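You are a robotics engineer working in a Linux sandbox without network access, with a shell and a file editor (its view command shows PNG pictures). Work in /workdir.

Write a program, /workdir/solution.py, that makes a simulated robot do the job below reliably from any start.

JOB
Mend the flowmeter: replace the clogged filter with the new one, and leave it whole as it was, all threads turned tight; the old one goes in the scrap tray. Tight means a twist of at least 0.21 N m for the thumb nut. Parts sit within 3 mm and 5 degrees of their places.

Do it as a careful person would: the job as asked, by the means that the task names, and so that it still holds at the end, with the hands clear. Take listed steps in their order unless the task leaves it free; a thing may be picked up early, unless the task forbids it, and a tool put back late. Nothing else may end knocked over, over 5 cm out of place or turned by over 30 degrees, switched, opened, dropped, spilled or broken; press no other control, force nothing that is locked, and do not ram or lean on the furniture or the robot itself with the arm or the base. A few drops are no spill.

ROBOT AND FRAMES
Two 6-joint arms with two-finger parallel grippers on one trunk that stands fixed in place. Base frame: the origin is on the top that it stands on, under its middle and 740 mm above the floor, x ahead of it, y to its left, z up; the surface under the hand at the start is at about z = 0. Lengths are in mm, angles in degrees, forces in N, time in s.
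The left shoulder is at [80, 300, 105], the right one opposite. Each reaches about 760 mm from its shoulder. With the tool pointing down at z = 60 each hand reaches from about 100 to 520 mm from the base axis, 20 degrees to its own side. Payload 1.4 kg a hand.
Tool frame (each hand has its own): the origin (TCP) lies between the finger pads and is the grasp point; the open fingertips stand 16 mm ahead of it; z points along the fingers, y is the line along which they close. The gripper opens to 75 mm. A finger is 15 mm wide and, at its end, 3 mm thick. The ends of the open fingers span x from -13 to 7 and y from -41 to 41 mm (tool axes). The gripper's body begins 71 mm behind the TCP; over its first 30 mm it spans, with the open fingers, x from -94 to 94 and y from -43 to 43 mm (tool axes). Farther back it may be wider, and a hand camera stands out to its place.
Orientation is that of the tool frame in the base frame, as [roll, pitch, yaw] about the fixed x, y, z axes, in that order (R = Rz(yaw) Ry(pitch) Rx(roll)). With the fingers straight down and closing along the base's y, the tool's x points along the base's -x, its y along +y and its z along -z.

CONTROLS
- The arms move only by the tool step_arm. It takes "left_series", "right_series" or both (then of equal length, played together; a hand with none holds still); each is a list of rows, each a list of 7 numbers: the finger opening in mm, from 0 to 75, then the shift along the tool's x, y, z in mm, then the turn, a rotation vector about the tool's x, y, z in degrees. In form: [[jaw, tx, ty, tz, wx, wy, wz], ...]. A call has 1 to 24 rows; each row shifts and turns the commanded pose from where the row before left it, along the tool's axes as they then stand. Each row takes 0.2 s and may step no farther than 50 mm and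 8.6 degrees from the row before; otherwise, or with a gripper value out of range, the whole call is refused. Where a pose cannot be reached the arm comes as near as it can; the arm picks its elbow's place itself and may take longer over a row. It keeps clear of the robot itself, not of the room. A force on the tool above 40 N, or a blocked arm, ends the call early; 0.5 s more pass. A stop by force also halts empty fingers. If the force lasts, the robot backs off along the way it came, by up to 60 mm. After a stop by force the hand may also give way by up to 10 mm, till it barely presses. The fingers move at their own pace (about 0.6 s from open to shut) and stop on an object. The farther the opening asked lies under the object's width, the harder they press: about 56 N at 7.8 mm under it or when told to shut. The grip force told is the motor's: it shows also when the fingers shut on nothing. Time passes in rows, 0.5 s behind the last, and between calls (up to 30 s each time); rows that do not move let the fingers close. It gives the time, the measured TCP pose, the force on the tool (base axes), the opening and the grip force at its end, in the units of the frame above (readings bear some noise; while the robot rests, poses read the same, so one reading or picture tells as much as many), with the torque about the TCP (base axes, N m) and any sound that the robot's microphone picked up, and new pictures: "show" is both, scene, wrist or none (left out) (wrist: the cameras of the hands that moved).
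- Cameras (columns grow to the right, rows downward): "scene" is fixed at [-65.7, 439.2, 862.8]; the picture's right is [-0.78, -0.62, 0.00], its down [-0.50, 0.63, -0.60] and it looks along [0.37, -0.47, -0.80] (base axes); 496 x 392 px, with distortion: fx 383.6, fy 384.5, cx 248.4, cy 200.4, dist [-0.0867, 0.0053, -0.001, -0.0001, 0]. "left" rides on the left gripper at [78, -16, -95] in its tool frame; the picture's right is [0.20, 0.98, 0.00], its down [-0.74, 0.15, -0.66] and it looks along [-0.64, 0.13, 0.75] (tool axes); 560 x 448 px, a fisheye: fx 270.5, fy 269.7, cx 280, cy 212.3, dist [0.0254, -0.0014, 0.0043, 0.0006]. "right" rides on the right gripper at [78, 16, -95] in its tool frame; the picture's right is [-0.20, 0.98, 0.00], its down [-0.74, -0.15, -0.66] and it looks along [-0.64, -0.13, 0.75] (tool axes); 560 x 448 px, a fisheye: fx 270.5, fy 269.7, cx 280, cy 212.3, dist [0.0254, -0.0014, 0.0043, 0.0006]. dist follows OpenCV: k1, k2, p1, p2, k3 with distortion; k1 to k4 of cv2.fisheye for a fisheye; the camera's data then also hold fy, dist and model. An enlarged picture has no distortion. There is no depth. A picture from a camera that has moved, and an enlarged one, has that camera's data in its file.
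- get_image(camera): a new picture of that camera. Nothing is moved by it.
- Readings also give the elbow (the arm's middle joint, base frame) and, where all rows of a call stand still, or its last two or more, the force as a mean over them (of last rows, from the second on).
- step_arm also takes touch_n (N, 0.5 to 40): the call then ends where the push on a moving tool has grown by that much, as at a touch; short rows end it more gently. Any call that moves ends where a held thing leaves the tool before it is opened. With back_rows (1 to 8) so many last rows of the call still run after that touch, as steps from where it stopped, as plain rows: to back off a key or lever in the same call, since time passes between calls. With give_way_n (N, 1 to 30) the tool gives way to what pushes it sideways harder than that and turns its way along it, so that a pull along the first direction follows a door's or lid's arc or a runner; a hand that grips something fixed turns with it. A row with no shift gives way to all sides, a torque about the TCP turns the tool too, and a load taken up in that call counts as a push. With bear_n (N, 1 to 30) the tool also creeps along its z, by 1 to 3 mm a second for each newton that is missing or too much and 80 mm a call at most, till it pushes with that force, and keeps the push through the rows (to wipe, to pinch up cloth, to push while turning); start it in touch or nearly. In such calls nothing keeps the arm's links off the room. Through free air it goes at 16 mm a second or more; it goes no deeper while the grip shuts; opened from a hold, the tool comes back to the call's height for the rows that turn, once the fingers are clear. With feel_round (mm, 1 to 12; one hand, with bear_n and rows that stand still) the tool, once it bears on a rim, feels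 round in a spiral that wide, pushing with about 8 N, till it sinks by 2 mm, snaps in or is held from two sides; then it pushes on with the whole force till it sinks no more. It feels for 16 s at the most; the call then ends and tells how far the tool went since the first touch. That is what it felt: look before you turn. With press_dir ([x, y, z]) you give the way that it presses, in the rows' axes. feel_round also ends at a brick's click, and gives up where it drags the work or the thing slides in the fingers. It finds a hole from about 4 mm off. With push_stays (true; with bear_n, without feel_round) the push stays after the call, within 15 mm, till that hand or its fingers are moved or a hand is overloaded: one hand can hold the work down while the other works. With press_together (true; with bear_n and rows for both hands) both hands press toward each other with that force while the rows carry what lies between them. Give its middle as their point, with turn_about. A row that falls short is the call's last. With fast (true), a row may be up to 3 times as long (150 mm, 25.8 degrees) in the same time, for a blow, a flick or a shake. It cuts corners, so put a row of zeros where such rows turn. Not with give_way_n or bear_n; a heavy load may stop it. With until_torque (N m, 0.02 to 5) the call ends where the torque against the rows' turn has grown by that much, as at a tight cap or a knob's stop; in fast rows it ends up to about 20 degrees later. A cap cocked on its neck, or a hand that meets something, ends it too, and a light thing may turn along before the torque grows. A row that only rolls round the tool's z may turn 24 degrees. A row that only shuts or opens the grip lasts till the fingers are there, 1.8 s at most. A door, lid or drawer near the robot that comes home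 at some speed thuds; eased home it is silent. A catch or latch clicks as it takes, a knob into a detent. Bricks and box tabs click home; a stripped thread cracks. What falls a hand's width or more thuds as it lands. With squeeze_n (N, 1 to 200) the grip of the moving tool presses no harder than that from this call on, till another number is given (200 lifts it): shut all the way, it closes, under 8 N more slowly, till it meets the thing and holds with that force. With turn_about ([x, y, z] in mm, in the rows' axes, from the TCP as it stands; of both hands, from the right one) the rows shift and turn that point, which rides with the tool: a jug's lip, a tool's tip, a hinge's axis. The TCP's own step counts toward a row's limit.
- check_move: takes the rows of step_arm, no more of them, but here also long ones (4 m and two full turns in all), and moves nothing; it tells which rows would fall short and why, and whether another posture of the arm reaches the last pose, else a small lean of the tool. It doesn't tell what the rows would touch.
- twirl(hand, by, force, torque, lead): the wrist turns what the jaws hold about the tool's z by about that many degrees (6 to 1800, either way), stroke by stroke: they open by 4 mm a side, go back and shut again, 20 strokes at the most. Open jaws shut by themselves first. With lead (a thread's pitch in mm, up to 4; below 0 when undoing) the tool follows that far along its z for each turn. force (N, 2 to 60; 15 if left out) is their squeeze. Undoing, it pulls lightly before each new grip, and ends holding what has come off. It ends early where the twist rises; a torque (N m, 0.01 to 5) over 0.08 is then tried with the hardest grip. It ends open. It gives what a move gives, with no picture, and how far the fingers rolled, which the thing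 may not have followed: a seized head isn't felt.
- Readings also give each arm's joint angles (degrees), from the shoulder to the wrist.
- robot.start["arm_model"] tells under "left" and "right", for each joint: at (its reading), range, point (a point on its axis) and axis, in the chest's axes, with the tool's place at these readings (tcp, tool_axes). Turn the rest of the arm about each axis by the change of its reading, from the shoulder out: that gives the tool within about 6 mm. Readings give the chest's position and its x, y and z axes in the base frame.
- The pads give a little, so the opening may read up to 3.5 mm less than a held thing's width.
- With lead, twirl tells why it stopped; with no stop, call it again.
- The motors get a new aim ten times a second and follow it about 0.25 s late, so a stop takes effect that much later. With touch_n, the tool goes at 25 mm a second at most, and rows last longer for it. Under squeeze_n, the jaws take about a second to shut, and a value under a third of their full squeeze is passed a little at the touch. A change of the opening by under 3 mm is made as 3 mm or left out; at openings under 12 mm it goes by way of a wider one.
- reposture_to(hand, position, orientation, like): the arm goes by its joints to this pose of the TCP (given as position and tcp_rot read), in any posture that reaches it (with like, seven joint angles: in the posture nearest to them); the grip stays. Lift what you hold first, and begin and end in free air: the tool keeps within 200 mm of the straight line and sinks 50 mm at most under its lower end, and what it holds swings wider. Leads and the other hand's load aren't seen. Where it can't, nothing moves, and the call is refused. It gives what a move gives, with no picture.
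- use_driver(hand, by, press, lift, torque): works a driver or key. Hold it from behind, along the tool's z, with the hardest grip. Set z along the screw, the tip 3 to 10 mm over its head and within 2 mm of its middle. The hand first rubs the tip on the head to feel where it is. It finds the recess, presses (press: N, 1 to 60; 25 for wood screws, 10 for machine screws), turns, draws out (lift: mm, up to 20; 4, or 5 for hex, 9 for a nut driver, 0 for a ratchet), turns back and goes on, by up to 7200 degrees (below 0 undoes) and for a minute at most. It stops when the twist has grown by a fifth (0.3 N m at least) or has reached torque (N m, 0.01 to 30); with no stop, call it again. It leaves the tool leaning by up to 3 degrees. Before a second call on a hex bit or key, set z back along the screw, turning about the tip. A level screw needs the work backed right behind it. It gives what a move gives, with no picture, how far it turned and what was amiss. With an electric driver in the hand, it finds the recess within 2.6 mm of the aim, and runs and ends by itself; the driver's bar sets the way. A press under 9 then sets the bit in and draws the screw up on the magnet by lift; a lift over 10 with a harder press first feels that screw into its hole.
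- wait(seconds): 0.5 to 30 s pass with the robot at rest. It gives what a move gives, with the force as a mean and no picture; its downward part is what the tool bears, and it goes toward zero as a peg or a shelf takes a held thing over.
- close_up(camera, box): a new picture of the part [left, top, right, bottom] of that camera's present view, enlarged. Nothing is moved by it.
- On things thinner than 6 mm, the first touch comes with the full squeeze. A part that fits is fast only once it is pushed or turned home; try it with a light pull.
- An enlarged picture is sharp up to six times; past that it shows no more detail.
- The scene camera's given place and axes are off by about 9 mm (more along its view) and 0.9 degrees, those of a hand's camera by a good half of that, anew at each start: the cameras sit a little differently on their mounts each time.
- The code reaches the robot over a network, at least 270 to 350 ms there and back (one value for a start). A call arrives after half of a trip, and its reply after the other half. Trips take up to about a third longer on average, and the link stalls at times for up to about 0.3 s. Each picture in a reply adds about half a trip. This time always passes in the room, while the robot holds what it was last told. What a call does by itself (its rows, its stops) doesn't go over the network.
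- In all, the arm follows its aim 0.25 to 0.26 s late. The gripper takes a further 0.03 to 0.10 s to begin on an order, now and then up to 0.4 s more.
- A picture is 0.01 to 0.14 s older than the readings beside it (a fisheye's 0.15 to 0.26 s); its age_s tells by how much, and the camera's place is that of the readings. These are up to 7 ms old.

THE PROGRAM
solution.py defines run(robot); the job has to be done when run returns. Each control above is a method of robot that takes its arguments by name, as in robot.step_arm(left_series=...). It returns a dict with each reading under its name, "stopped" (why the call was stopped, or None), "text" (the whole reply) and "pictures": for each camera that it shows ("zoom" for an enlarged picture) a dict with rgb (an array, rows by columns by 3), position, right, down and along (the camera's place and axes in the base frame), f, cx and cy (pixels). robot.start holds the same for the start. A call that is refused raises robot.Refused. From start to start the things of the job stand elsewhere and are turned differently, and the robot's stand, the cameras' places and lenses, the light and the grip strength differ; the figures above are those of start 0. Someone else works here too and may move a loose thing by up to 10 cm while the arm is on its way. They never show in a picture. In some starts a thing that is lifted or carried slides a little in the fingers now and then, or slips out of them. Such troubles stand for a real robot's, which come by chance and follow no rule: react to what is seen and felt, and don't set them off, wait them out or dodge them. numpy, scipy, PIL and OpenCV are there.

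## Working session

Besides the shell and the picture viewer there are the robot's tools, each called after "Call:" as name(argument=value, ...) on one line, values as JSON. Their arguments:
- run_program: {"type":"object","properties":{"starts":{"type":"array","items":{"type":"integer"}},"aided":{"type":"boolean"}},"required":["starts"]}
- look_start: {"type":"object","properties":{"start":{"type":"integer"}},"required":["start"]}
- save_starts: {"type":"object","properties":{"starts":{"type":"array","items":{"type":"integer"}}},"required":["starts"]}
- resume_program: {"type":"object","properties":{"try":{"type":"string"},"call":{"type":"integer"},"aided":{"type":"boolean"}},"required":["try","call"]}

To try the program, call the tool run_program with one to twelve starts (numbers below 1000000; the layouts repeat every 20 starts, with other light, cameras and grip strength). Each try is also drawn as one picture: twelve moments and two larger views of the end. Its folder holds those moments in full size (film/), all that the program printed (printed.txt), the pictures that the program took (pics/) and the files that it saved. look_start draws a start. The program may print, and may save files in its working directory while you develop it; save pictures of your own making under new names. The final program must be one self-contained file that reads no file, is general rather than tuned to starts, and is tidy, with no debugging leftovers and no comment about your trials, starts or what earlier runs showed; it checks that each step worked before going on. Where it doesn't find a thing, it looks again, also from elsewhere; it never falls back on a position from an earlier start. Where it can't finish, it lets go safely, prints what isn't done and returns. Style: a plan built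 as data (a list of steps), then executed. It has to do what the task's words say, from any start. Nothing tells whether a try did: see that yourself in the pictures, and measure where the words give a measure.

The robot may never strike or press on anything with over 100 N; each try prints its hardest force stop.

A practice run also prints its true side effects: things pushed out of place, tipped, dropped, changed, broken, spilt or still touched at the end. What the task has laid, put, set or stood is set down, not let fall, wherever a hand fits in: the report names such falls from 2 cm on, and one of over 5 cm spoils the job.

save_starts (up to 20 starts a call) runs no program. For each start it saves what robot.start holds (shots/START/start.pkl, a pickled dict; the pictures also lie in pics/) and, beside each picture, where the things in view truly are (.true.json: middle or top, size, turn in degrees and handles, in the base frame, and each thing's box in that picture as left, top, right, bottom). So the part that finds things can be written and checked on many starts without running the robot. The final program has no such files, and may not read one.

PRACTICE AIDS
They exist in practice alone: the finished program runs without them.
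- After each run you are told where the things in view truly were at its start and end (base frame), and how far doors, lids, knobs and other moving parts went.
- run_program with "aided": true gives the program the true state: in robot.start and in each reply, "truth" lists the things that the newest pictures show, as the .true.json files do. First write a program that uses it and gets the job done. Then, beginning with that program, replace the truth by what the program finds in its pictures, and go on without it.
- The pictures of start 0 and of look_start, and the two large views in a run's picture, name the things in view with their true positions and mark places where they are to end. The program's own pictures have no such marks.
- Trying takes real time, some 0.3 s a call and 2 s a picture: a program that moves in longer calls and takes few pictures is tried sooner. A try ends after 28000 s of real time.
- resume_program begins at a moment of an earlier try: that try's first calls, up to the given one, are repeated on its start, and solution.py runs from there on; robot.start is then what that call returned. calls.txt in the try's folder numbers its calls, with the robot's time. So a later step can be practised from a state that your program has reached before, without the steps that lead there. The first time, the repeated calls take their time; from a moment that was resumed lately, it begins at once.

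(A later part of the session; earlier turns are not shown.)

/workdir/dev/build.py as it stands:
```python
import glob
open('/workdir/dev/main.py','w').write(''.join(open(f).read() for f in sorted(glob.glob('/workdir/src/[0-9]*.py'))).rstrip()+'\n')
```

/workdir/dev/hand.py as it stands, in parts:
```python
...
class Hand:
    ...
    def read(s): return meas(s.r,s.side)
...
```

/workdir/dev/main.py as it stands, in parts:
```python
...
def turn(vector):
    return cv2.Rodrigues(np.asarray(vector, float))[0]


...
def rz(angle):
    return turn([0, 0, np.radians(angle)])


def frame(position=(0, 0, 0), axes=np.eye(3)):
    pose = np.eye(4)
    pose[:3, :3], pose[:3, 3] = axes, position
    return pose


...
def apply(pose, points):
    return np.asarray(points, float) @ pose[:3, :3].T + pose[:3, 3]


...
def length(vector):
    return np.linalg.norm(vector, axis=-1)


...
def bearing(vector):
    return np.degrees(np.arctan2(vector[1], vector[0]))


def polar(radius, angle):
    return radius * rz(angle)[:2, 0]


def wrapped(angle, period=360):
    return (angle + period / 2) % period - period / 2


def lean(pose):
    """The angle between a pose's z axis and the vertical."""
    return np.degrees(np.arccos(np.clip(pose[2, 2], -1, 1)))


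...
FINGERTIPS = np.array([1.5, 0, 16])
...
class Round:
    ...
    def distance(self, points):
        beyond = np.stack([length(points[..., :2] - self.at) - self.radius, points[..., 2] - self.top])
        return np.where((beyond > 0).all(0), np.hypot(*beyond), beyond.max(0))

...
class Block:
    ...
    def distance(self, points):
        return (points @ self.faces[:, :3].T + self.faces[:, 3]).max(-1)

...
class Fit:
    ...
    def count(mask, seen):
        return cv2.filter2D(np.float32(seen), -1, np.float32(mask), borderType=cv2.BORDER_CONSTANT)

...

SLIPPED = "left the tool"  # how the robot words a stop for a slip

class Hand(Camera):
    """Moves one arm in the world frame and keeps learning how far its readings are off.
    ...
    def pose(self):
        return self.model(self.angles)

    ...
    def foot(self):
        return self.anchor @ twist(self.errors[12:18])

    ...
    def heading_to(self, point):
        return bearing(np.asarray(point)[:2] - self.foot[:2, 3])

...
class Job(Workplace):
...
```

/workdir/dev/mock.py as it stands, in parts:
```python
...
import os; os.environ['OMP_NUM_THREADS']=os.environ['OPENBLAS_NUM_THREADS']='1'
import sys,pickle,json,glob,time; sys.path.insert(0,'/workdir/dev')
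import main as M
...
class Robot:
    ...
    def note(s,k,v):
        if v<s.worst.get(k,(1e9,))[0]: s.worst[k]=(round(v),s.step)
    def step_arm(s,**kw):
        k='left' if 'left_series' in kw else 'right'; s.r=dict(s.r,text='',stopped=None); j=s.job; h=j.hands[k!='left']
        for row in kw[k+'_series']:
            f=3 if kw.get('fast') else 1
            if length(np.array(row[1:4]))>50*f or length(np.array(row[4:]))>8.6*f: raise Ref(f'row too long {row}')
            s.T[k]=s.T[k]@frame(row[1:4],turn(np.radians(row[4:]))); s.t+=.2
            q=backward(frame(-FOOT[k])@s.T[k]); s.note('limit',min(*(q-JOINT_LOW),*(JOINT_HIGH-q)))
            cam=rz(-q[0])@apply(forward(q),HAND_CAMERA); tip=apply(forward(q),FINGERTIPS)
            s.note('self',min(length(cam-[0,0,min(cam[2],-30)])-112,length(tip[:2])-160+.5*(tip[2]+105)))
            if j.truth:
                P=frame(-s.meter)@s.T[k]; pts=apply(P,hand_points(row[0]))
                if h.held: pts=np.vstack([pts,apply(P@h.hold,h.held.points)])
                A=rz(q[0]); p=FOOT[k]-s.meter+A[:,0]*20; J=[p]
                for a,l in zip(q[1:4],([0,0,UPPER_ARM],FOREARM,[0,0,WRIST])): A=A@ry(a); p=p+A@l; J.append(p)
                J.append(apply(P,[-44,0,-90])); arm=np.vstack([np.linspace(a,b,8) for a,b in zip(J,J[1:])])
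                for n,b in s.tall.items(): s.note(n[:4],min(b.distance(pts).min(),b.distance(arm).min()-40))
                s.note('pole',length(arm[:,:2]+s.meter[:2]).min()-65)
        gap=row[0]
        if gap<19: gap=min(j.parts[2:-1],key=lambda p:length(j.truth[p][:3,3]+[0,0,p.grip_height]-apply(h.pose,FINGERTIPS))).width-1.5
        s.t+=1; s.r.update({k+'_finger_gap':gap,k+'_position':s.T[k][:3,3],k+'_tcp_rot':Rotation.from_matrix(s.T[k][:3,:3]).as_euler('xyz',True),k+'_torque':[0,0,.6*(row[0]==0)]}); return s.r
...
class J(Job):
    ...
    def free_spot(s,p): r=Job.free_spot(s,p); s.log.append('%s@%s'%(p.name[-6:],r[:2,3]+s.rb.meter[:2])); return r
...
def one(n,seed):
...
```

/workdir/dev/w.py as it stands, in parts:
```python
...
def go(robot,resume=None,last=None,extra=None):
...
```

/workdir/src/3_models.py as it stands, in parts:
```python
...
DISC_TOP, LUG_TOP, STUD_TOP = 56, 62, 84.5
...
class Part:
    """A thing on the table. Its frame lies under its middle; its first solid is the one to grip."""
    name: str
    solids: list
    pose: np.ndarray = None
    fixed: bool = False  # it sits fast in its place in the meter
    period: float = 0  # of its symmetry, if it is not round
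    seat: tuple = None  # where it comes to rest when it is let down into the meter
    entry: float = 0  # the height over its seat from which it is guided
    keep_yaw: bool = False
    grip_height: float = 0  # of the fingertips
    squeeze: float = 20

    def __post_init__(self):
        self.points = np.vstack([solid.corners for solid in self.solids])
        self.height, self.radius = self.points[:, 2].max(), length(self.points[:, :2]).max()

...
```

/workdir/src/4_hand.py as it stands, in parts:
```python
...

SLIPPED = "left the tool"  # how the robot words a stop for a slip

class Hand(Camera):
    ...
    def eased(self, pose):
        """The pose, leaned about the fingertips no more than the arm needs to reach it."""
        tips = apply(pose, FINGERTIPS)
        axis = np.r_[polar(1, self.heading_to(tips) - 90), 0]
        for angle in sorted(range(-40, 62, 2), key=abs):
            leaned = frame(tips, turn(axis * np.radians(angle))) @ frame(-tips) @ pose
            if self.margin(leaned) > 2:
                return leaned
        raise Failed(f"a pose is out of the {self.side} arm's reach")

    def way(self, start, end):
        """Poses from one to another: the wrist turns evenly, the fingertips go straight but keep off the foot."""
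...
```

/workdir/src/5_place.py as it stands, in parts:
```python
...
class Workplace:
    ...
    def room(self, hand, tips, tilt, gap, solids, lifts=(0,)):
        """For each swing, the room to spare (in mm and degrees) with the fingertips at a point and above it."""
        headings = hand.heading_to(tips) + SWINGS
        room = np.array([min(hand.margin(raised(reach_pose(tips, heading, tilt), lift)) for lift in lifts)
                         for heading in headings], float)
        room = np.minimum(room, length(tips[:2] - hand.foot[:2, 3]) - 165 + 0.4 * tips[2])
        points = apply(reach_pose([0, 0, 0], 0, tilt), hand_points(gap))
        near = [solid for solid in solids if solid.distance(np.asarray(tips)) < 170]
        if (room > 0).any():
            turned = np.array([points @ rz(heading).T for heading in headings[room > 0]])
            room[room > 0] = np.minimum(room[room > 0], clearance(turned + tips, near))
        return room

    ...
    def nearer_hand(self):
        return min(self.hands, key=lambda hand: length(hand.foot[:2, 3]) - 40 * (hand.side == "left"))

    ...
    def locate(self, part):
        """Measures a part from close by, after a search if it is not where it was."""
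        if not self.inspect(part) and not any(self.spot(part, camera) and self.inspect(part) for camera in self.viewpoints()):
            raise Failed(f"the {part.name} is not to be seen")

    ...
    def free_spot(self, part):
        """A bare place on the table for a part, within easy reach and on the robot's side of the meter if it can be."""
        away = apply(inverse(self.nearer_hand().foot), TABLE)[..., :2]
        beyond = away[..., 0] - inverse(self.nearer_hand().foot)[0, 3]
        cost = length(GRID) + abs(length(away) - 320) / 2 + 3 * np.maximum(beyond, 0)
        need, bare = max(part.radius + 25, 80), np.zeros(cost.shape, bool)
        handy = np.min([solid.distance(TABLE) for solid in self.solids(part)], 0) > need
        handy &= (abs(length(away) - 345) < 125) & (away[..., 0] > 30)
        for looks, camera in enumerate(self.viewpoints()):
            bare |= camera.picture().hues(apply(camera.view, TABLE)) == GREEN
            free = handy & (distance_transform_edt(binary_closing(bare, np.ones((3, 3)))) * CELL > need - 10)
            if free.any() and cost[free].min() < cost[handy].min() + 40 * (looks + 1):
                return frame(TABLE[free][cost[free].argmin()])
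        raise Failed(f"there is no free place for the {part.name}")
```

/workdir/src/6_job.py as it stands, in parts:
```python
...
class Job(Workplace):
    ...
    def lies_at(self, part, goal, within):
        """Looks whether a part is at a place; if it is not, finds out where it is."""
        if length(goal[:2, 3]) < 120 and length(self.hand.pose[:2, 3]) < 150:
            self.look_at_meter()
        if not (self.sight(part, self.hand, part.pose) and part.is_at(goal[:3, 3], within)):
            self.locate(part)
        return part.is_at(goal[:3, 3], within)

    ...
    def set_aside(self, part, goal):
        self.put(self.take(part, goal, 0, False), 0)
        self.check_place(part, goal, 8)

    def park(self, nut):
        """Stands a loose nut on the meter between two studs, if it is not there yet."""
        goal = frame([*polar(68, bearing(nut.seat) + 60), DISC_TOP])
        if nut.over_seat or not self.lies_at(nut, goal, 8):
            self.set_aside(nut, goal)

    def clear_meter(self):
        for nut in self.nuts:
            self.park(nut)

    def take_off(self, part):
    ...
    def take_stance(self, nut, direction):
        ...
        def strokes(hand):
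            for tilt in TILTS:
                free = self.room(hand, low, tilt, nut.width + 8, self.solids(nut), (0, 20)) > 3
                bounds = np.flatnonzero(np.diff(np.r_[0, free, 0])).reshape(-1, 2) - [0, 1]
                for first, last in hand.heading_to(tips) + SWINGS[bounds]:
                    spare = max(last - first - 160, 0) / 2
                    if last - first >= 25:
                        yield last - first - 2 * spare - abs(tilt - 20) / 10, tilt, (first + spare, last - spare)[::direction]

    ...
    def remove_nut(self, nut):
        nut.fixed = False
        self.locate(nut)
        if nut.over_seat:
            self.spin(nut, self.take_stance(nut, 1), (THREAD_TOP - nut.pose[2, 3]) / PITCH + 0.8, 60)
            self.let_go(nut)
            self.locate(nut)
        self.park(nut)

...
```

```bash
cd /workdir; sed -i 's/        if gap<19: gap=min(/        if h.held: gap=h.held.width-1.5\n        elif gap<19: gap=min(/' dev/mock.py
(python3 dev/mock.py 'range(0,20,2)' 0 > /tmp/a.txt 2>&1 &) ; timeout 575 python3 dev/mock.py 'range(1,20,2)' 0 > /tmp/b.txt 2>&1;  cat /tmp/a.txt /tmp/b.txt
```

```text
0 t705 rt42 L L L nozzle@[310. 280.] L htener@[130.  40.] L R R R R R L L {}
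2 t664 rt38 L L L nozzle@[155.  50.] L htener@[360. 305.] L L L L L L L L {}
4 t686 rt38 L L L nozzle@[155.  50.] L htener@[260. -80.] L R L L L L L L {}
6 t651 rt37 L L L nozzle@[155.  50.] L htener@[360. 305.] L L L L L L L L {}
8 t694 rt41 L L L nozzle@[155.  50.] L htener@[305. 255.] L R L L L L L L {}
10 t639 rt40 L L L nozzle@[260. 495.] L htener@[120. -65.] L L L L L L L L {}
12 t679 rt47 L L L nozzle@[325. 480.] L htener@[370.  45.] L L R L L L L L {}
Trouble: a pose is out of the left arm's reach
Trouble: a pose is out of the left arm's reach
Trouble: a pose is out of the left arm's reach
Trouble: a pose is out of the left arm's reach
Trouble: a pose is out of the left arm's reach
Trouble: a pose is out of the left arm's reach
Trouble: a pose is out of the left arm's reach
Trouble: a pose is out of the left arm's reach
Trouble: a pose is out of the left arm's reach
Trouble: a pose is out of the left arm's reach
Trouble: a pose is out of the left arm's reach
Trouble: a pose is out of the left arm's reach
Trouble: a pose is out of the left arm's reach
NOT DONE take the hand away
14 t653 rt44 L L L nozzle@[165.  55.] L htener@[260. 550.] L L L L L L L L {}
16 t699 rt44 L L L nozzle@[155.  50.] L htener@[145. -60.] L R L L L L L L {}
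18 t656 rt43 L L L nozzle@[140. -90.] L htener@[130.  70.] L L L L L L L L {}
1 t653 rt43 L L L nozzle@[360. 480.] L htener@[200. 470.] L L L L L L L L {}
3 t647 rt39 L L L nozzle@[155.  50.] L htener@[280. 355.] L L L L L L L L {}
5 t675 rt44 L L L nozzle@[215. 460.] L htener@[125. 525.] L L L L L L L L {}
7 t699 rt38 L L L nozzle@[155. -50.] L htener@[360. 205.] L R R R R R R R {'stroke': (50, 5)}
9 t693 rt41 L L L nozzle@[155. -50.] L htener@[360. 205.] L R R R R R R R {'stroke': (50, 5)}
Trouble: a pose is out of the left arm's reach
Trouble: neither hand can get there
Trouble: neither hand can get there
Trouble: neither hand can get there
NOT DONE screw thumb nut 2 on tight
11 t601 rt47 L R R nozzle@[320. 480.] L htener@[260. 605.] L L L L L L  nut 2@[260. 455.]  nut 2@[260. 455.]  nut 2@[260. 455.] {'leaf': (13, 5)}
13 t686 rt40 L L L nozzle@[155. -50.] L htener@[360. 205.] L R R R R R R R {'stroke': (50, 5)}
15 t694 rt46 L L L nozzle@[310. 430.] L htener@[335.  -5.] L L R R L L L L {}
17 t706 rt44 L L L nozzle@[360. 330.] L htener@[180.   5.] L R R R L L L L {}
19 t651 rt47 L L L nozzle@[150.  95.] L htener@[380. 455.] L L L L L L L L {}
```

```bash
cd /workdir; cat > dev/t23.py <<'E'
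from mock import *
import traceback
ob=Job.best
def best(s,options,enough):
    r=ob(s,options,enough)
    if options.__name__!='views':
        print(s.rb.step,options.__name__,s.hand.side,np.hstack(r),[ (h.side[0],round(max((o[0] for o in options(h)),default=-99),1)) for h in s.hands])
    return r
Job.best=best
oe=Hand.eased; cnt=[0]
def eased(h,pose):
    try: return oe(h,pose)
    except Failed:
        cnt[0]+=1
        if cnt[0]<3: t=apply(pose,FINGERTIPS); print('EASED',[f.name for f in traceback.extract_stack()[-6:-1]],'r',length(t[:2]-h.foot[:2,3]),'z',t[2],'swing',wrapped(bearing(pose[:,1])-90-h.heading_to(t)),'tilt',180-lean(pose))
        raise
Hand.eased=eased
one(int(sys.argv[1]),int(sys.argv[2]))
E
cd dev; (python3 t23.py 14 0 > /tmp/a.txt 2>&1 &); python3 t23.py 11 0 | uniq; sleep 8; uniq /tmp/a.txt
```

```text
5 strokes left [-10. -81.  79.] [('l', np.float64(157.0)), ('r', -99)]
5 grips left [  0. -11.   7.] [('l', np.float64(5.4)), ('r', -99)]
6 strokes left [-15.  38. 123.] [('l', np.float64(81.5)), ('r', -99)]
6 grips right [50. 45. 77.] [('l', -99), ('r', np.float64(-0.4))]
7 strokes right [ 35.  11. 131.] [('l', np.float64(111.5)), ('r', np.float64(118.5))]
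7 grips right [25. 71. 45.] [('l', np.float64(5.2)), ('r', np.float64(2.9))]
8 grips left [ 15. -14.  35.] [('l', np.float64(8.0)), ('r', -99)]
9 grips left [ 15. -14.  57.] [('l', np.float64(8.0)), ('r', -99)]
10 grips left [  0. -14. -71.] [('l', np.float64(5.0)), ('r', np.float64(1.5))]
11 grips left [  0.  59. -14.] [('l', np.float64(5.0)), ('r', -99)]
12 grips left [ 15.  57. -14.] [('l', np.float64(8.0)), ('r', -99)]
13 grips left [ 15.  35. -14.] [('l', np.float64(8.0)), ('r', -99)]
14 grips left [  0.   7. -11.] [('l', np.float64(4.4)), ('r', -99)]
14 strokes left [-10.  79. -81.] [('l', np.float64(157.0)), ('r', -99)]
EASED ['screw_on', 'locate', 'inspect', 'travel', '<genexpr>'] r 141.15237280906072 z 137.89142108450622 swing 80.0 tilt 25.0
Trouble: a pose is out of the left arm's reach
Trouble: neither hand can get there
NOT DONE screw thumb nut 2 on tight
11 t601 rt66 L R R nozzle@[320. 480.] L htener@[260. 605.] L L L L L L  nut 2@[260. 455.]  nut 2@[260. 455.]  nut 2@[260. 455.] {'leaf': (13, 5)}
5 strokes left [ -5. -74.  71.] [('l', np.float64(142.5)), ('r', -99)]
5 grips left [ 0. -9.  7.] [('l', np.float64(5.4)), ('r', -99)]
6 strokes left [ 25. -98.  -8.] [('l', np.float64(89.5)), ('r', -99)]
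6 grips left [15. 12.  5.] [('l', np.float64(4.3)), ('r', -99)]
7 strokes left [ 25. -32.  78.] [('l', np.float64(109.5)), ('r', np.float64(108.5))]
7 grips left [  0. -62. -21.] [('l', np.float64(5.1)), ('r', np.float64(2.8))]
8 grips left [ 15. -11. -67.] [('l', np.float64(8.0)), ('r', np.float64(5.7))]
9 grips left [ 15. -11.  51.] [('l', np.float64(8.0)), ('r', -99)]
10 grips left [ 10. -11. -54.] [('l', np.float64(4.7)), ('r', np.float64(0.8))]
11 grips left [  0.  35. -11.] [('l', np.float64(5.0)), ('r', -99)]
12 grips left [ 15.  51. -11.] [('l', np.float64(8.0)), ('r', -99)]
13 grips left [ 15. -67. -11.] [('l', np.float64(8.0)), ('r', np.float64(-0.5))]
14 grips left [ 0.  7. -9.] [('l', np.float64(4.4)), ('r', -99)]
14 strokes left [ -5.  71. -74.] [('l', np.float64(142.5)), ('r', -99)]
15 grips left [15.  5. 12.] [('l', np.float64(3.7)), ('r', -99)]
15 strokes left [ 25.  -8. -98.] [('l', np.float64(89.5)), ('r', -99)]
16 grips left [  0. -21. -62.] [('l', np.float64(4.1)), ('r', np.float64(1.7))]
16 strokes left [ 25.  78. -32.] [('l', np.float64(109.5)), ('r', np.float64(108.5))]
EASED ['attempt', 'rest', 'hover', 'travel', '<genexpr>'] r 241.89440854708747 z 136.8001547298623 swing 105.00012301344617 tilt 25.000102662610146
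Trouble: a pose is out of the left arm's reach
EASED ['one', 'execute', 'attempt', 'recover', 'rise'] r 241.89440854708747 z 136.8001547298623 swing 105.00012301344617 tilt 25.000102662610146
Trouble: a pose is out of the left arm's reach
NOT DONE take the hand away
14 t653 rt69 L L L nozzle@[165.  55.] L htener@[260. 550.] L L L L L L L L {}
```

```bash
cd /workdir; python3 - <<'E'
def sub(f,a,b):
    s=open(f).read(); assert s.count(a)==1,(f,a,s.count(a)); open(f,'w').write(s.replace(a,b))
f='src/4_hand.py'
sub(f,'''        """The pose, leaned about the fingertips no more than the arm needs to reach it."""''','''        """The pose, leaned and turned about the fingertips no more than the arm needs to reach it."""''')
sub(f,'''        for angle in sorted(range(-40, 62, 2), key=abs):
            leaned = frame(tips, turn(axis * np.radians(angle))) @ frame(-tips) @ pose''','''        for angle, yaw in EASINGS:
            leaned = frame(tips, turn(axis * np.radians(angle)) @ rz(yaw)) @ frame(-tips) @ pose''')
sub(f,'''SLIPPED = ''','''EASINGS = sorted(((angle, yaw) for angle in range(-40, 62, 2) for yaw in (0, -4, 4, -10, 10, -20, 20, -40, 40)),
                 key=lambda easing: abs(easing[0]) + 2 * abs(easing[1]))
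SLIPPED = ''')
f='src/5_place.py'
sub(f,'''- 165 + 0.4 * tips[2])''','''- 165 + 0.2 * tips[2])''')
f='src/3_models.py'
sub(f,'''    entry: float = 0''','''    bay: np.ndarray = None  # the pose in which it waits while the meter is open
    entry: float = 0''')
f='src/6_job.py'
sub(f,'''        """Stands a loose nut on the meter between two studs, if it is not there yet."""
        goal = frame([*polar(68, bearing(nut.seat) + 60), DISC_TOP])
        if nut.over_seat or not self.lies_at(nut, goal, 8):
            self.set_aside(nut, goal)

    def clear_meter(self):
        for nut in self.nuts:
            self.park(nut)
''','''        if nut.over_seat or not self.lies_at(nut, nut.bay, 8):
            self.set_aside(nut, nut.bay)

    def clear_meter(self):
        """Makes sure that the nuts that wait on the meter are out of the way."""
        for nut in self.nuts:
            if length(nut.pose[:2, 3]) < 120:
                self.park(nut)
''')
sub(f,'''        nut.fixed = False
        self.locate(nut)
        if nut.over_seat:''','''        nut.fixed, nut.bay = False, frame([*polar(68, bearing(nut.seat) + 60), DISC_TOP])
        if length(nut.bay[:2, 3] - self.nearer_hand().foot[:2, 3]) < 175:
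            nut.bay = self.free_spot(nut)
        self.locate(nut)
        if nut.over_seat:''')
f='dev/mock.py'
sub(f,'''s.note(n[:4],min(b.distance(pts).min(),b.distance(arm).min()-40))''','''s.note(n[:4],b.distance(pts).min()); s.note(n[:4]+'A',b.distance(arm).min()-40)''')
sub(f,'''(round(v),s.step)''','''(round(v),s.step,'/'.join(f.name for f in traceback.extract_stack() if f.name in 'inspect take put take_stance spin tighten hover use'.split()))''')
sub(f,'import sys,','import traceback,sys,')
E
python3 dev/build.py; (python3 dev/mock.py '[14,17,18]' 0 > /tmp/a.txt 2>&1 &) ; timeout 575 python3 dev/mock.py '[11,3,1]' 0 > /tmp/b.txt 2>&1; sleep 5; uniq /tmp/a.txt; uniq /tmp/b.txt
```

```text
14 t660 rt42 L L L nozzle@[165.  55.] L htener@[260. 550.] L L L L L L L L {}
17 t706 rt40 L L L nozzle@[360. 330.] L htener@[180.   5.] L R R R L L L L {}
18 t656 rt39 L L L nozzle@[140. -90.] L htener@[130.  70.] L L L L L L L L {}
11 t649 rt39 L  nut 2@[275. 455.] L L nozzle@[315. 575.] L htener@[ 95. 555.] L L L L L L L L {'leaf': (13, 5, 'spin/spin')}
3 t647 rt40 L L L nozzle@[155.  50.] L htener@[280. 355.] L L L L L L L L {}
1 t653 rt41 L L L nozzle@[360. 480.] L htener@[200. 470.] L L L L L L L L {}
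```

```bash
cd /workdir; python3 - <<'E'
def sub(f,a,b):
    s=open(f).read(); assert s.count(a)==1,(f,a,s.count(a)); open(f,'w').write(s.replace(a,b))
f='src/6_job.py'
sub(f,'''                        yield last - first - 2 * spare - abs(tilt - 20) / 10, tilt, (first + spare, last - spare)[::direction]''','''                        worth = last - first - 2 * spare - abs(tilt - 20) / 10 + 5 * min(tilt, 0)
                        yield worth, tilt, (first + spare, last - spare)[::direction]''')
E
python3 dev/build.py; (python3 dev/mock.py 'range(0,20,2)' 1 > /tmp/a.txt 2>&1 &) ; timeout 575 python3 dev/mock.py 'range(1,20,2)' 1 > /tmp/b.txt 2>&1; sleep 3; uniq /tmp/a.txt; uniq /tmp/b.txt
```

```text
0 t715 rt41 L L L nozzle@[310. 280.] L htener@[130.  40.] L p tray->[ 262. -341.] R filter->[210. 188.] R htener->[158. -49.] R nozzle->[256. 325.] R R  nut 2->[173.  11.] L L {}
2 t733 rt47 L L L nozzle@[155.  50.] L htener@[360. 305.] L p tray->[ 271. -205.] L filter->[125. 154.] R htener->[448. 258.] L nozzle->[143. -29.] L L  nut 2->[214.  61.] L L {}
4 t703 rt45 L L L nozzle@[155.  50.] L htener@[260. -80.] L p tray->[ 309. -303.] R filter->[314. 326.] L htener->[186. -35.] L nozzle->[195. -28.] L L  nut 2->[208.  67.] L L {}
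6 t708 rt46 L L L nozzle@[155.  50.] L htener@[360. 305.] L p tray->[ 397. -174.] R filter->[281. 332.] L htener->[325. 265.] L nozzle->[143.  -1.] L L  nut 2->[237. 131.] L L {}
8 t717 rt46 L L L nozzle@[155.  50.] L htener@[305. 255.] L p tray->[ 287. -316.] R filter->[406. 283.] L htener->[363. 209.] L nozzle->[122.  99.] L L  nut 2->[199.  31.] L L {}
10 t715 rt47 L L L nozzle@[260. 495.] L htener@[120. -65.] L p tray->[270. -85.] L filter->[248. 313.] L htener->[  85. -105.] L nozzle->[184. 526.] L L  nut 2->[128. 207.] R L {'pole': (14, 12, 'put')}
Trouble: neither hand can get there
NOT DONE screw thumb nut 2 on tight
12 t659 rt54 L L L nozzle@[325. 480.] L htener@[370.  45.] L p tray->[254.  14.] L filter->[196. 318.] R htener->[452.  71.] R nozzle->[354. 550.] L L  nut 2->[218. 262.]  nut 2@[340. 455.]  nut 2@[340. 455.]  nut 2@[340. 455.]  nut 2@[340. 455.] {}
Trouble: neither hand can get there
NOT DONE screw thumb nut 2 on tight
14 t684 rt55 L L L nozzle@[165.  55.] L htener@[260. 550.] L p tray->[384.  -2.] L filter->[203. 392.] L htener->[189. 544.] L nozzle->[212. -33.] L L  nut 2->[164. 308.]  nut 2@[310. 455.]  nut 2@[310. 455.]  nut 2@[310. 455.]  nut 2@[310. 455.] {}
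16 t738 rt48 L L L nozzle@[155.  50.] L htener@[145. -60.] L p tray->[ 402. -251.] R filter->[202. 307.] R htener->[ 83. -79.] R nozzle->[124. 119.] R L  nut 2->[200. 118.] L L {'pole': (-5, 13, 'put')}
1 t677 rt44 L L L nozzle@[360. 480.] L htener@[200. 470.] L p tray->[222.  80.] L filter->[231. 638.] L htener->[139. 540.] L nozzle->[432. 494.] L L  nut 2->[231. 300.] L L {}
3 t672 rt47 L L L nozzle@[155.  50.] L htener@[280. 355.] L p tray->[ 314. -183.] L filter->[451. 302.] L htener->[279. 411.] L nozzle->[185.   7.] L L  nut 2->[200. 144.] L L {}
5 t735 rt51 L L L nozzle@[215. 460.] L htener@[125. 525.] L p tray->[ 250. -104.] L filter->[229. 356.] L htener->[ 65. 503.] L nozzle->[209. 520.] L L  nut 2->[119. 171.] R L {}
7 t715 rt43 L L L nozzle@[155. -50.] L htener@[360. 205.] L p tray->[ 240. -281.] R filter->[244. 238.] R htener->[372. 295.] R nozzle->[203. -76.] R R  nut 2->[197. -15.] R R {'stroke': (50, 5, 'spin')}
9 t737 rt47 L L L nozzle@[155. -50.] L htener@[360. 205.] L p tray->[ 389. -289.] R filter->[161.  86.] R htener->[302. 204.] R nozzle->[ 110. -106.] R R  nut 2->[201. -25.] R R {'stroke': (50, 5, 'spin')}
11 t654 rt42 L  nut 2@[275. 455.] L L nozzle@[315. 575.] L htener@[ 95. 555.] L p tray->[199.  20.] L filter->[203. 440.] L htener->[183. 537.] L nozzle->[283. 626.] L L  nut 2->[228. 482.] L L {'stroke': (65, 6, 'spin')}
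13 t701 rt41 L L L nozzle@[155. -50.] L htener@[360. 205.] L p tray->[ 429. -227.] R filter->[151. 187.] R htener->[396. 271.] R nozzle->[ 193. -128.] R R  nut 2->[210.  -1.] R R {'stroke': (50, 5, 'spin')}
15 t727 rt47 L L L nozzle@[310. 430.] L htener@[335.  -5.] L p tray->[ 134. -105.] L filter->[ 90. 122.] R htener->[391. -47.] R nozzle->[404. 435.] L L  nut 2->[180. 192.] R L {'pole': (20, 11, 'take/take')}
17 t725 rt51 L L L nozzle@[360. 330.] L htener@[180.   5.] L p tray->[ 398. -183.] R filter->[ 93. 118.] R htener->[114.  58.] R nozzle->[397. 296.] L L  nut 2->[230. 154.] L L {'pole': (20, 11, 'put')}
Trouble: neither hand can get there
NOT DONE screw thumb nut 2 on tight
19 t670 rt56 L L L nozzle@[150.  95.] L htener@[380. 455.] L p tray->[302. -66.] L filter->[288. 446.] L htener->[445. 529.] L nozzle->[119.  51.] L L  nut 2->[197. 230.]  nut 2@[340. 455.]  nut 2@[340. 455.]  nut 2@[340. 455.]  nut 2@[340. 455.] {'leaf': (15, 12, 'take/take')}
```

```bash
cd /workdir; sed -i 's/(away\[..., 0\] > 30)/(away[..., 0] > 80)/' src/5_place.py; python3 dev/build.py; cat > solution.py <<'E'
import sys; sys.path.insert(0,'/workdir/dev')
from w import *
def run(robot): go(robot)
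E
cat > dev/sum.py <<'E'
# python3 dev/sum.py RUN : odd lines of the traces
import sys,glob,re
for d in sorted(glob.glob(f'/workdir/runs/{int(sys.argv[1]):03d}_start{sys.argv[2] if len(sys.argv)>2 else "*"}')):
    L=open(d+'/trace.txt').read().split('\n'); print('#####',d.split('/')[-1],L[-2].strip()[:70]); step=''; tz=[]; fs={}; last=''
    for l in L:
        if 'MARK' in l: step=re.search(r'\((\w+)',l)[1]+' c'+re.search(r'call (\d+)',l)[1]
        elif '!!' in l or ('EXC' in l and l.split('(',1)[-1]!=last):
            last=l.split('(',1)[-1]
            if 'left the tool' in l and int(step.split()[0])>=14 and 'EXC' not in l: tz.append('S')
            else: print(' ',step,re.sub(' +',' ',l)[:150])
        elif 'move tz' in l: tz.append(l.split('tz ')[1].split()[0])
        elif 'tighten' in l: tz.append('|')
        elif ' False ' in l: k=step.split()[0]+':'+l.split()[1][:5]; fs[k]=fs.get(k,0)+1
    E=[max(abs(float(x)) for x in m[1].split()) for l in L if (m:=re.search(r'err\[([^\]]*)\]',l)) and 'tray' not in l]
    print('  unseen',fs,'err>2.5:',sum(e>2.5 for e in E),'of',len(E)); print('  tz',' '.join(tz)[:400])
E
```

```text
(no output)
```

Call:
run_program(starts=[27,21,25,31,32,20,34,35], aided=true)

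```text
start 27: the program ran to its end; ended at 944 s after 485 calls; force stops 0; side effects: none; picture: runs/023_start27/film.png
truly, at the start (base frame, mm): new filter middle [173.0, 243.0, 14.0], turned -163.0 degrees; flow straightener middle [360.0, 0.0, 91.0], turned -90.0 degrees; inlet nozzle middle [377.0, 0.0, 93.0], turned -90.0 degrees; thumb nut middle [428.0, 0.0, 70.0], turned -90.0 degrees; thumb nut middle [326.0, 59.0, 70.0], turned -90.0 degrees; thumb nut middle [326.0, -59.0, 70.0], turned -90.0 degrees; scrap top [322.0, -293.0, 4.0], turned -85.0 degrees; scrap tray middle [322.0, -293.0, 20.0], turned -85.0 degrees; leaflet middle [630.0, 101.0, 133.0], turned -72.0 degrees; calculator middle [690.0, -340.0, 10.0], turned -84.0 degrees; carton middle [680.0, 470.0, 40.0], turned -85.0 degrees; notebook middle [640.0, -530.0, 7.0], turned -104.0 degrees
truly, at the end (base frame, mm): new filter middle [173.0, 243.0, 14.0], turned -163.0 degrees; flow straightener middle [178.0, -90.0, 17.0], turned -73.0 degrees; inlet nozzle middle [169.0, 79.0, 37.0], turned -58.0 degrees; thumb nut middle [397.0, 62.0, 64.0], turned -164.0 degrees; thumb nut middle [292.0, 0.0, 64.0], turned 133.0 degrees; thumb nut middle [396.0, -59.0, 64.0], turned 164.0 degrees; clogged filter middle [327.0, -290.0, 18.0], turned -135.0 degrees; scrap top [322.0, -293.0, 4.0], turned -85.0 degrees; scrap tray middle [322.0, -293.0, 20.0], turned -85.0 degrees
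Trouble: the right arm was stopped: out of reach
Trouble: the right arm was stopped: out of reach
Trouble: the right arm was stopped: out of reach
Trouble: the right arm was stopped: out of reach
NOT DONE fit the new filter

start 21: the program ran to its end; ended at 1492 s after 744 calls; force stops 0; side effects: none; picture: runs/023_start21/film.png
truly, at the start (base frame, mm): new filter middle [253.0, 562.0, 14.0], turned -53.0 degrees; flow straightener middle [360.0, 250.0, 91.0], turned -90.0 degrees; inlet nozzle middle [377.0, 250.0, 93.0], turned -90.0 degrees; thumb nut middle [428.0, 250.0, 70.0], turned -90.0 degrees; thumb nut middle [326.0, 309.0, 70.0], turned -90.0 degrees; thumb nut middle [326.0, 191.0, 70.0], turned -90.0 degrees; leaflet middle [603.0, 262.0, 133.0], turned -92.0 degrees; notebook middle [640.0, -280.0, 7.0], turned -104.0 degrees; scrap tray middle [284.0, 5.0, 20.0], turned -59.0 degrees; calculator middle [690.0, -90.0, 10.0], turned -84.0 degrees
truly, at the end (base frame, mm): inlet nozzle middle [377.0, 249.0, 93.0], turned -90.0 degrees; thumb nut middle [428.0, 250.0, 70.0], turned -21.0 degrees; thumb nut middle [326.0, 309.0, 70.0], turned -77.0 degrees; thumb nut middle [326.0, 191.0, 70.0], turned 65.0 degrees; clogged filter middle [284.0, 2.0, 18.0], turned -132.0 degrees
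done t=1492

start 25: the program ran to its end; ended at 1550 s after 770 calls; force stops 0; side effects: none; picture: runs/023_start25/film.png
truly, at the start (base frame, mm): new filter middle [320.0, 380.0, 14.0], turned -163.0 degrees; flow straightener middle [260.0, 150.0, 91.0], turned -90.0 degrees; inlet nozzle middle [277.0, 150.0, 93.0], turned -90.0 degrees; thumb nut middle [328.0, 150.0, 70.0], turned -90.0 degrees; thumb nut middle [226.0, 209.0, 70.0], turned -90.0 degrees; thumb nut middle [226.0, 91.0, 70.0], turned -90.0 degrees; scrap top [168.0, -100.0, 4.0], turned -113.0 degrees; notebook middle [540.0, -380.0, 7.0], turned -104.0 degrees; leaflet middle [536.0, 126.0, 133.0], turned -92.0 degrees; calculator middle [590.0, -190.0, 10.0], turned -84.0 degrees; scrap tray middle [168.0, -100.0, 20.0], turned -113.0 degrees; carton middle [580.0, 620.0, 40.0], turned -85.0 degrees
truly, at the end (base frame, mm): flow straightener middle [260.0, 151.0, 91.0], turned -90.0 degrees; inlet nozzle middle [277.0, 150.0, 93.0], turned -90.0 degrees; thumb nut middle [328.0, 150.0, 70.0], turned 104.0 degrees; thumb nut middle [226.0, 209.0, 70.0], turned -76.0 degrees; thumb nut middle [226.0, 91.0, 70.0], turned 169.0 degrees; clogged filter middle [172.0, -99.0, 18.0], turned -127.0 degrees; scrap top [168.0, -100.0, 4.0], turned -113.0 degrees; notebook middle [540.0, -380.0, 7.0], turned -104.0 degrees; scrap tray middle [168.0, -100.0, 20.0], turned -113.0 degrees; carton middle [580.0, 620.0, 40.0], turned -85.0 degrees
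done t=1550

start 31: the program ran to its end; ended at 1539 s after 786 calls; force stops 0; side effects: none; picture: runs/023_start31/film.png
truly, at the start (base frame, mm): new filter middle [194.0, 522.0, 14.0], turned 78.0 degrees; flow straightener middle [259.0, 250.0, 91.0], turned -89.0 degrees; inlet nozzle middle [276.0, 250.0, 93.0], turned -90.0 degrees; thumb nut middle [328.0, 250.0, 70.0], turned -90.0 degrees; thumb nut middle [226.0, 309.0, 70.0], turned -90.0 degrees; thumb nut middle [226.0, 191.0, 70.0], turned -90.0 degrees; scrap top [171.0, -30.0, 4.0], turned -126.0 degrees; leaflet middle [505.0, 349.0, 133.0], turned -98.0 degrees; notebook middle [540.0, -280.0, 7.0], turned -104.0 degrees; calculator middle [590.0, -90.0, 10.0], turned -84.0 degrees; scrap tray middle [171.0, -30.0, 20.0], turned -126.0 degrees
truly, at the end (base frame, mm): flow straightener middle [259.0, 249.0, 91.0], turned -89.0 degrees; inlet nozzle middle [276.0, 249.0, 93.0], turned -90.0 degrees; thumb nut middle [226.0, 309.0, 70.0], turned 168.0 degrees; thumb nut middle [226.0, 191.0, 70.0], turned 28.0 degrees; clogged filter middle [177.0, -30.0, 18.0], turned -146.0 degrees; scrap top [171.0, -30.0, 4.0], turned -126.0 degrees; leaflet middle [505.0, 349.0, 133.0], turned -98.0 degrees
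done t=1539

start 32: the program ran to its end; ended at 1415 s after 735 calls; force stops 0; side effects: none; picture: runs/023_start32/film.png
truly, at the start (base frame, mm): new filter middle [203.0, 227.0, 14.0], turned 29.0 degrees; flow straightener middle [360.0, 250.0, 91.0], turned -90.0 degrees; inlet nozzle middle [377.0, 250.0, 93.0], turned -90.0 degrees; thumb nut middle [428.0, 250.0, 70.0], turned -90.0 degrees; thumb nut middle [326.0, 309.0, 70.0], turned -90.0 degrees; thumb nut middle [326.0, 191.0, 70.0], turned -90.0 degrees; scrap top [223.0, 60.0, 4.0], turned -91.0 degrees; leaflet middle [625.0, 300.0, 133.0], turned -84.0 degrees; notebook middle [640.0, -280.0, 7.0], turned -104.0 degrees; scrap tray middle [223.0, 60.0, 20.0], turned -91.0 degrees; calculator middle [690.0, -90.0, 10.0], turned -84.0 degrees
truly, at the end (base frame, mm): flow straightener middle [360.0, 250.0, 91.0], turned -89.0 degrees; inlet nozzle middle [376.0, 250.0, 93.0], turned -90.0 degrees; thumb nut middle [428.0, 250.0, 70.0], turned 92.0 degrees; thumb nut middle [326.0, 309.0, 70.0], turned -140.0 degrees; thumb nut middle [326.0, 191.0, 70.0], turned -155.0 degrees; clogged filter middle [222.0, 59.0, 18.0], turned -139.0 degrees; scrap top [223.0, 60.0, 4.0], turned -91.0 degrees
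done t=1415

start 20: the program ran to its end; ended at 1467 s after 758 calls; force stops 0; side effects: none; picture: runs/023_start20/film.png
truly, at the start (base frame, mm): new filter middle [159.0, 197.0, 14.0], turned -121.0 degrees; flow straightener middle [310.0, 50.0, 91.0], turned -90.0 degrees; inlet nozzle middle [327.0, 50.0, 93.0], turned -90.0 degrees; thumb nut middle [378.0, 50.0, 70.0], turned -90.0 degrees; thumb nut middle [276.0, 109.0, 70.0], turned -90.0 degrees; thumb nut middle [276.0, -9.0, 70.0], turned -90.0 degrees; scrap top [337.0, -289.0, 4.0], turned -111.0 degrees; scrap tray middle [337.0, -289.0, 20.0], turned -111.0 degrees; calculator middle [640.0, -290.0, 10.0], turned -84.0 degrees; notebook middle [590.0, -480.0, 7.0], turned -104.0 degrees; carton middle [630.0, 520.0, 40.0], turned -85.0 degrees; leaflet middle [637.0, 52.0, 133.0], turned -91.0 degrees
truly, at the end (base frame, mm): flow straightener middle [309.0, 51.0, 91.0], turned -88.0 degrees; inlet nozzle middle [326.0, 50.0, 93.0], turned -90.0 degrees; thumb nut middle [378.0, 50.0, 70.0], turned -60.0 degrees; thumb nut middle [276.0, 109.0, 70.0], turned -98.0 degrees; thumb nut middle [276.0, -9.0, 70.0], turned -137.0 degrees; clogged filter middle [340.0, -293.0, 18.0], turned -145.0 degrees; scrap top [337.0, -289.0, 4.0], turned -111.0 degrees; scrap tray middle [337.0, -289.0, 20.0], turned -111.0 degrees; notebook middle [590.0, -480.0, 7.0], turned -104.0 degrees
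done t=1467

start 34: the program ran to its end; ended at 150 s after 71 calls; force stops 0; side effects: none; picture: runs/023_start34/film.png
truly, at the start (base frame, mm): new filter middle [269.0, 446.0, 14.0], turned -163.0 degrees; flow straightener middle [310.0, 250.0, 91.0], turned -90.0 degrees; inlet nozzle middle [327.0, 249.0, 93.0], turned -91.0 degrees; thumb nut middle [378.0, 250.0, 70.0], turned -90.0 degrees; thumb nut middle [276.0, 309.0, 70.0], turned -90.0 degrees; thumb nut middle [276.0, 191.0, 70.0], turned -90.0 degrees; scrap top [330.0, -69.0, 4.0], turned -59.0 degrees; leaflet middle [544.0, 270.0, 133.0], turned -91.0 degrees; notebook middle [590.0, -280.0, 7.0], turned -104.0 degrees; scrap tray middle [330.0, -69.0, 20.0], turned -59.0 degrees; calculator middle [640.0, -90.0, 10.0], turned -84.0 degrees
truly, at the end (base frame, mm): new filter middle [269.0, 446.0, 14.0], turned -163.0 degrees; flow straightener middle [310.0, 250.0, 91.0], turned -90.0 degrees; inlet nozzle middle [327.0, 249.0, 93.0], turned -91.0 degrees; thumb nut middle [378.0, 250.0, 70.0], turned -90.0 degrees; thumb nut middle [276.0, 309.0, 70.0], turned -90.0 degrees; thumb nut middle [276.0, 191.0, 70.0], turned -90.0 degrees; scrap top [330.0, -69.0, 4.0], turned -59.0 degrees
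Trouble: the left camera does not see the meter
Trouble: the left camera does not see the meter
Trouble: the left camera does not see the meter
Trouble: the left camera does not see the meter
NOT DONE calibrate the nearer arm

start 35: the program ran to its end; ended at 842 s after 437 calls; force stops 0; side effects: none; picture: runs/023_start35/film.png
truly, at the start (base frame, mm): new filter middle [143.0, 200.0, 14.0], turned 146.0 degrees; flow straightener middle [310.0, 200.0, 91.0], turned -90.0 degrees; inlet nozzle middle [327.0, 200.0, 93.0], turned -90.0 degrees; thumb nut middle [378.0, 200.0, 70.0], turned -90.0 degrees; thumb nut middle [276.0, 259.0, 70.0], turned -90.0 degrees; thumb nut middle [276.0, 141.0, 70.0], turned -90.0 degrees; scrap top [192.0, -45.0, 4.0], turned -63.0 degrees; leaflet middle [626.0, 315.0, 133.0], turned -88.0 degrees; notebook middle [590.0, -330.0, 7.0], turned -104.0 degrees; calculator middle [640.0, -140.0, 10.0], turned -84.0 degrees; scrap tray middle [192.0, -45.0, 20.0], turned -63.0 degrees; carton middle [630.0, 670.0, 40.0], turned -85.0 degrees
truly, at the end (base frame, mm): new filter middle [143.0, 200.0, 14.0], turned 146.0 degrees; flow straightener middle [345.0, -5.0, 17.0], turned -116.0 degrees; inlet nozzle middle [314.0, 443.0, 37.0], turned -39.0 degrees; thumb nut middle [345.0, 259.0, 64.0], turned -107.0 degrees; thumb nut middle [241.0, 201.0, 64.0], turned -156.0 degrees; thumb nut middle [343.0, 143.0, 64.0], turned 173.0 degrees; clogged filter middle [196.0, -46.0, 18.0], turned -138.0 degrees; scrap top [192.0, -45.0, 4.0], turned -63.0 degrees
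Trouble: the right arm was stopped: out of reach
Trouble: the right arm was stopped: out of reach
Trouble: the right arm was stopped: out of reach
Trouble: the right arm was stopped: out of reach
NOT DONE fit the new filter
```

```bash
cd /workdir; python3 dev/sum.py 23 | cut -c1-260; head -24 runs/023_start34/trace.txt | cut -c1-130
```

```text
##### 023_start20 1467.1  == MARK (None, 'end') call 758 rt 1295
  unseen {'8:sight': 1, '10:sight': 3, '11:sight': 2, '14:sight': 1, '14:check': 1} err>2.5: 6 of 89
  tz | 0.04 0.42 0.45 0.26 0.01 0.06 0.42 S | 0.06 0.68 | -0.06 0.46 0.54
##### 023_start21 1492.1  == MARK (None, 'end') call 744 rt 1319
  unseen {'1:spot_': 7, '4:sight': 1, '8:sight': 1, '9:check': 2, '10:sight': 3, '11:sight': 2} err>2.5: 4 of 91
  tz S | 0.02 0.27 0.48 0.63 | 0.05 0.39 0.4 0.44 | 0.0 0.49 0.54
##### 023_start25 1549.9  == MARK (None, 'end') call 770 rt 1391
  unseen {'8:sight': 2, '11:sight': 1} err>2.5: 2 of 90
  tz S | -0.01 0.05 0.14 0.26 0.61 | 0.08 0.35 0.37 0.2 0.2 0.0 0.21 0.37 0.67 S | 0.0 -0.01 0.26 0.49 0.55
##### 023_start27 943.4  travel right [-169.3 -496.1  164.6] off [1.6 0.2 0.1] lag [-0.2
  11 c405  843.0 !! step_arm None ['right hand out of reach, approached as far as the arm can: row 4 (row 4: the arm would meet the other arm; short by 3.0 mm a
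  11 c405  843.0 EXC move Failed('the right arm was stopped: out of reach')
  11 c405  871.8 !! step_arm None ['right hand out of reach, approached as far as the arm can: row 3 (row 3: the arm would meet the other arm; short by 8.0 mm a
  11 c405  871.8 EXC move Failed('the right arm was stopped: out of reach')
  11 c405  900.2 !! step_arm None ['right hand out of reach, approached as far as the arm can: row 2 (row 2: the arm would meet the other arm; short by 5.0 mm a
  11 c405  900.2 EXC move Failed('the right arm was stopped: out of reach')
  11 c405  928.7 !! step_arm None ['right hand out of reach, approached as far as the arm can: row 2 (row 2: the arm would meet the other arm; short by 5.0 mm a
  11 c405  928.7 EXC move Failed('the right arm was stopped: out of reach')
  unseen {'5:look_': 1, '8:sight': 2, '10:sight': 2, '11:sight': 6} err>2.5: 3 of 63
  tz 
##### 023_start31 1539.1  == MARK (None, 'end') call 786 rt 1355
  unseen {'1:spot_': 8, '4:sight': 5, '11:sight': 2, '13:sight': 1} err>2.5: 1 of 85
  tz | 0.04 0.54 0.55 0.52 | 0.03 0.04 0.22 0.51 0.76 S | -0.02 -0.04 0.18 0.28 0.42 0.48 0.63
##### 023_start32 1415.3  == MARK (None, 'end') call 735 rt 1253
  unseen {'8:sight': 1} err>2.5: 5 of 91
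  tz S | 0.04 0.25 0.17 0.12 -0.02 0.52 0.51 0.56 S | -0.09 0.37 0.7 | 0.06 0.13 -0.01 0.43 0.6
##### 023_start34 149.9  travel left [-183.6  286.9  175. ] off [1.5 1.7 1. ] lag [ 0.1 
  2 c9  43.2 EXC use Failed('the left camera does not see the meter')
  unseen {'2:look_': 16} err>2.5: 0 of 0
  tz 
##### 023_start35 841.5  travel right [-116.3 -702.6  175.4] off [ 0.5 -3.   0.6] lag [ 
  11 c363  787.3 !! step_arm None ["right hand out of reach, approached as far as the arm can: row 1 (row 1: the arm would meet the robot's body; short by 7.0 m
  11 c363  787.3 EXC move Failed('the right arm was stopped: out of reach')
  11 c363  800.6 !! step_arm None ["right hand out of reach, approached as far as the arm can: row 1 (row 1: the arm would meet the robot's body; short by 8.0 m
  11 c363  800.6 EXC move Failed('the right arm was stopped: out of reach')
  11 c363  814.0 !! step_arm None ["right hand out of reach, approached as far as the arm can: row 1 (row 1: the arm would meet the robot's body; short by 7.0 m
  11 c363  814.0 EXC move Failed('the right arm was stopped: out of reach')
  11 c363  827.2 !! step_arm None ["right hand out of reach, approached as far as the arm can: row 1 (row 1: the arm would meet the robot's body; short by 9.0 m
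  11 c363  827.2 EXC move Failed('the right arm was stopped: out of reach')
  unseen {'8:sight': 1, '11:sight': 2} err>2.5: 18 of 63
  tz 
   0.0  == MARK (0, 'raise the hands') call 0 rt 0
   2.9  synchronise [-0.1 -0.2 -0.2  0.3 -0.1 -0.1]
   6.8  travel left [175.  499.2 175. ] off [ 0.4 -0.2  1.3] lag [ 0.  -0.1 -0.2  0.4 -0.1  0. ]
   9.5  synchronise [-0.  -0.4  0.1 -0.1  0.   0. ]
  13.4  travel right [ 175.  -499.2  175. ] off [ 1.7 -0.4  0.2] lag [-0.2 -0.2  0.   0.2 -0.1 -0.1]
  13.4  == MARK (1, 'find the flowmeter') call 6 rt 7
  14.7  travel right [ 175.  -499.2  175. ] off [ 0.8 -0.4  0.3] lag [-0.3 -0.1 -0.1  0.4 -0.1 -0.2]
  14.7  spot_meter scene True #3 share 0.60 n 296 [355. 210.   0.] -0.7 [310. 250.   0.]
  14.7  == MARK (2, 'calibrate the nearer arm') call 9 rt 11
  14.7  use
  18.4   travel right [-171.1 -711.4  175. ] off [-1.   1.1  0.6] lag [-0.2  0.1 -0.2  0.3 -0.1 -0.1]
  19.4   grip (75,) 75.0 0.2
  20.7   travel left [-183.6  286.9  175. ] off [ 0.2 -0.4  1.2] lag [ 0.1  0.  -0.1  0.3 -0.   0.1]
  20.7   calibrate_mount True #6 share 0.98 n 170
  25.6   travel left [-67.2  19.6 175. ] off [-1.3  2.1 -0. ] lag [-0.1  0.  -0.2  0.2 -0.  -0.1]
  25.6   look_at_meter False #8 share 0.16 n 40 [0. 0. 0. 0. 0. 0.]
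  30.4   travel left [-43.3 -41.5 165. ] off [-1.2  1.   0.5] lag [-0.1 -0.  -0.  -0.1  0.  -0.2]
  30.4   look_at_meter False #10 share 0.23 n 48 [0. 0. 0. 0. 0. 0.]
  38.4   travel left [-14.3  58.3 165. ] off [-0.2 -2.3 -0.6] lag [ 0.  -0.1  0.1 -0.2 -0.1  0.1]
  38.4   look_at_meter False #12 share 0.19 n 50 [0. 0. 0. 0. 0. 0.]
  43.2   travel left [-28.8   8.4 150. ] off [0.9 0.9 0.6] lag [-0.   0.  -0.   0.  -0.  -0.2]
  43.2   look_at_meter False #14 share 0.16 n 45 [0. 0. 0. 0. 0. 0.]
  43.2   EXC use Failed('the left camera does not see the meter')
  43.2  recover
```

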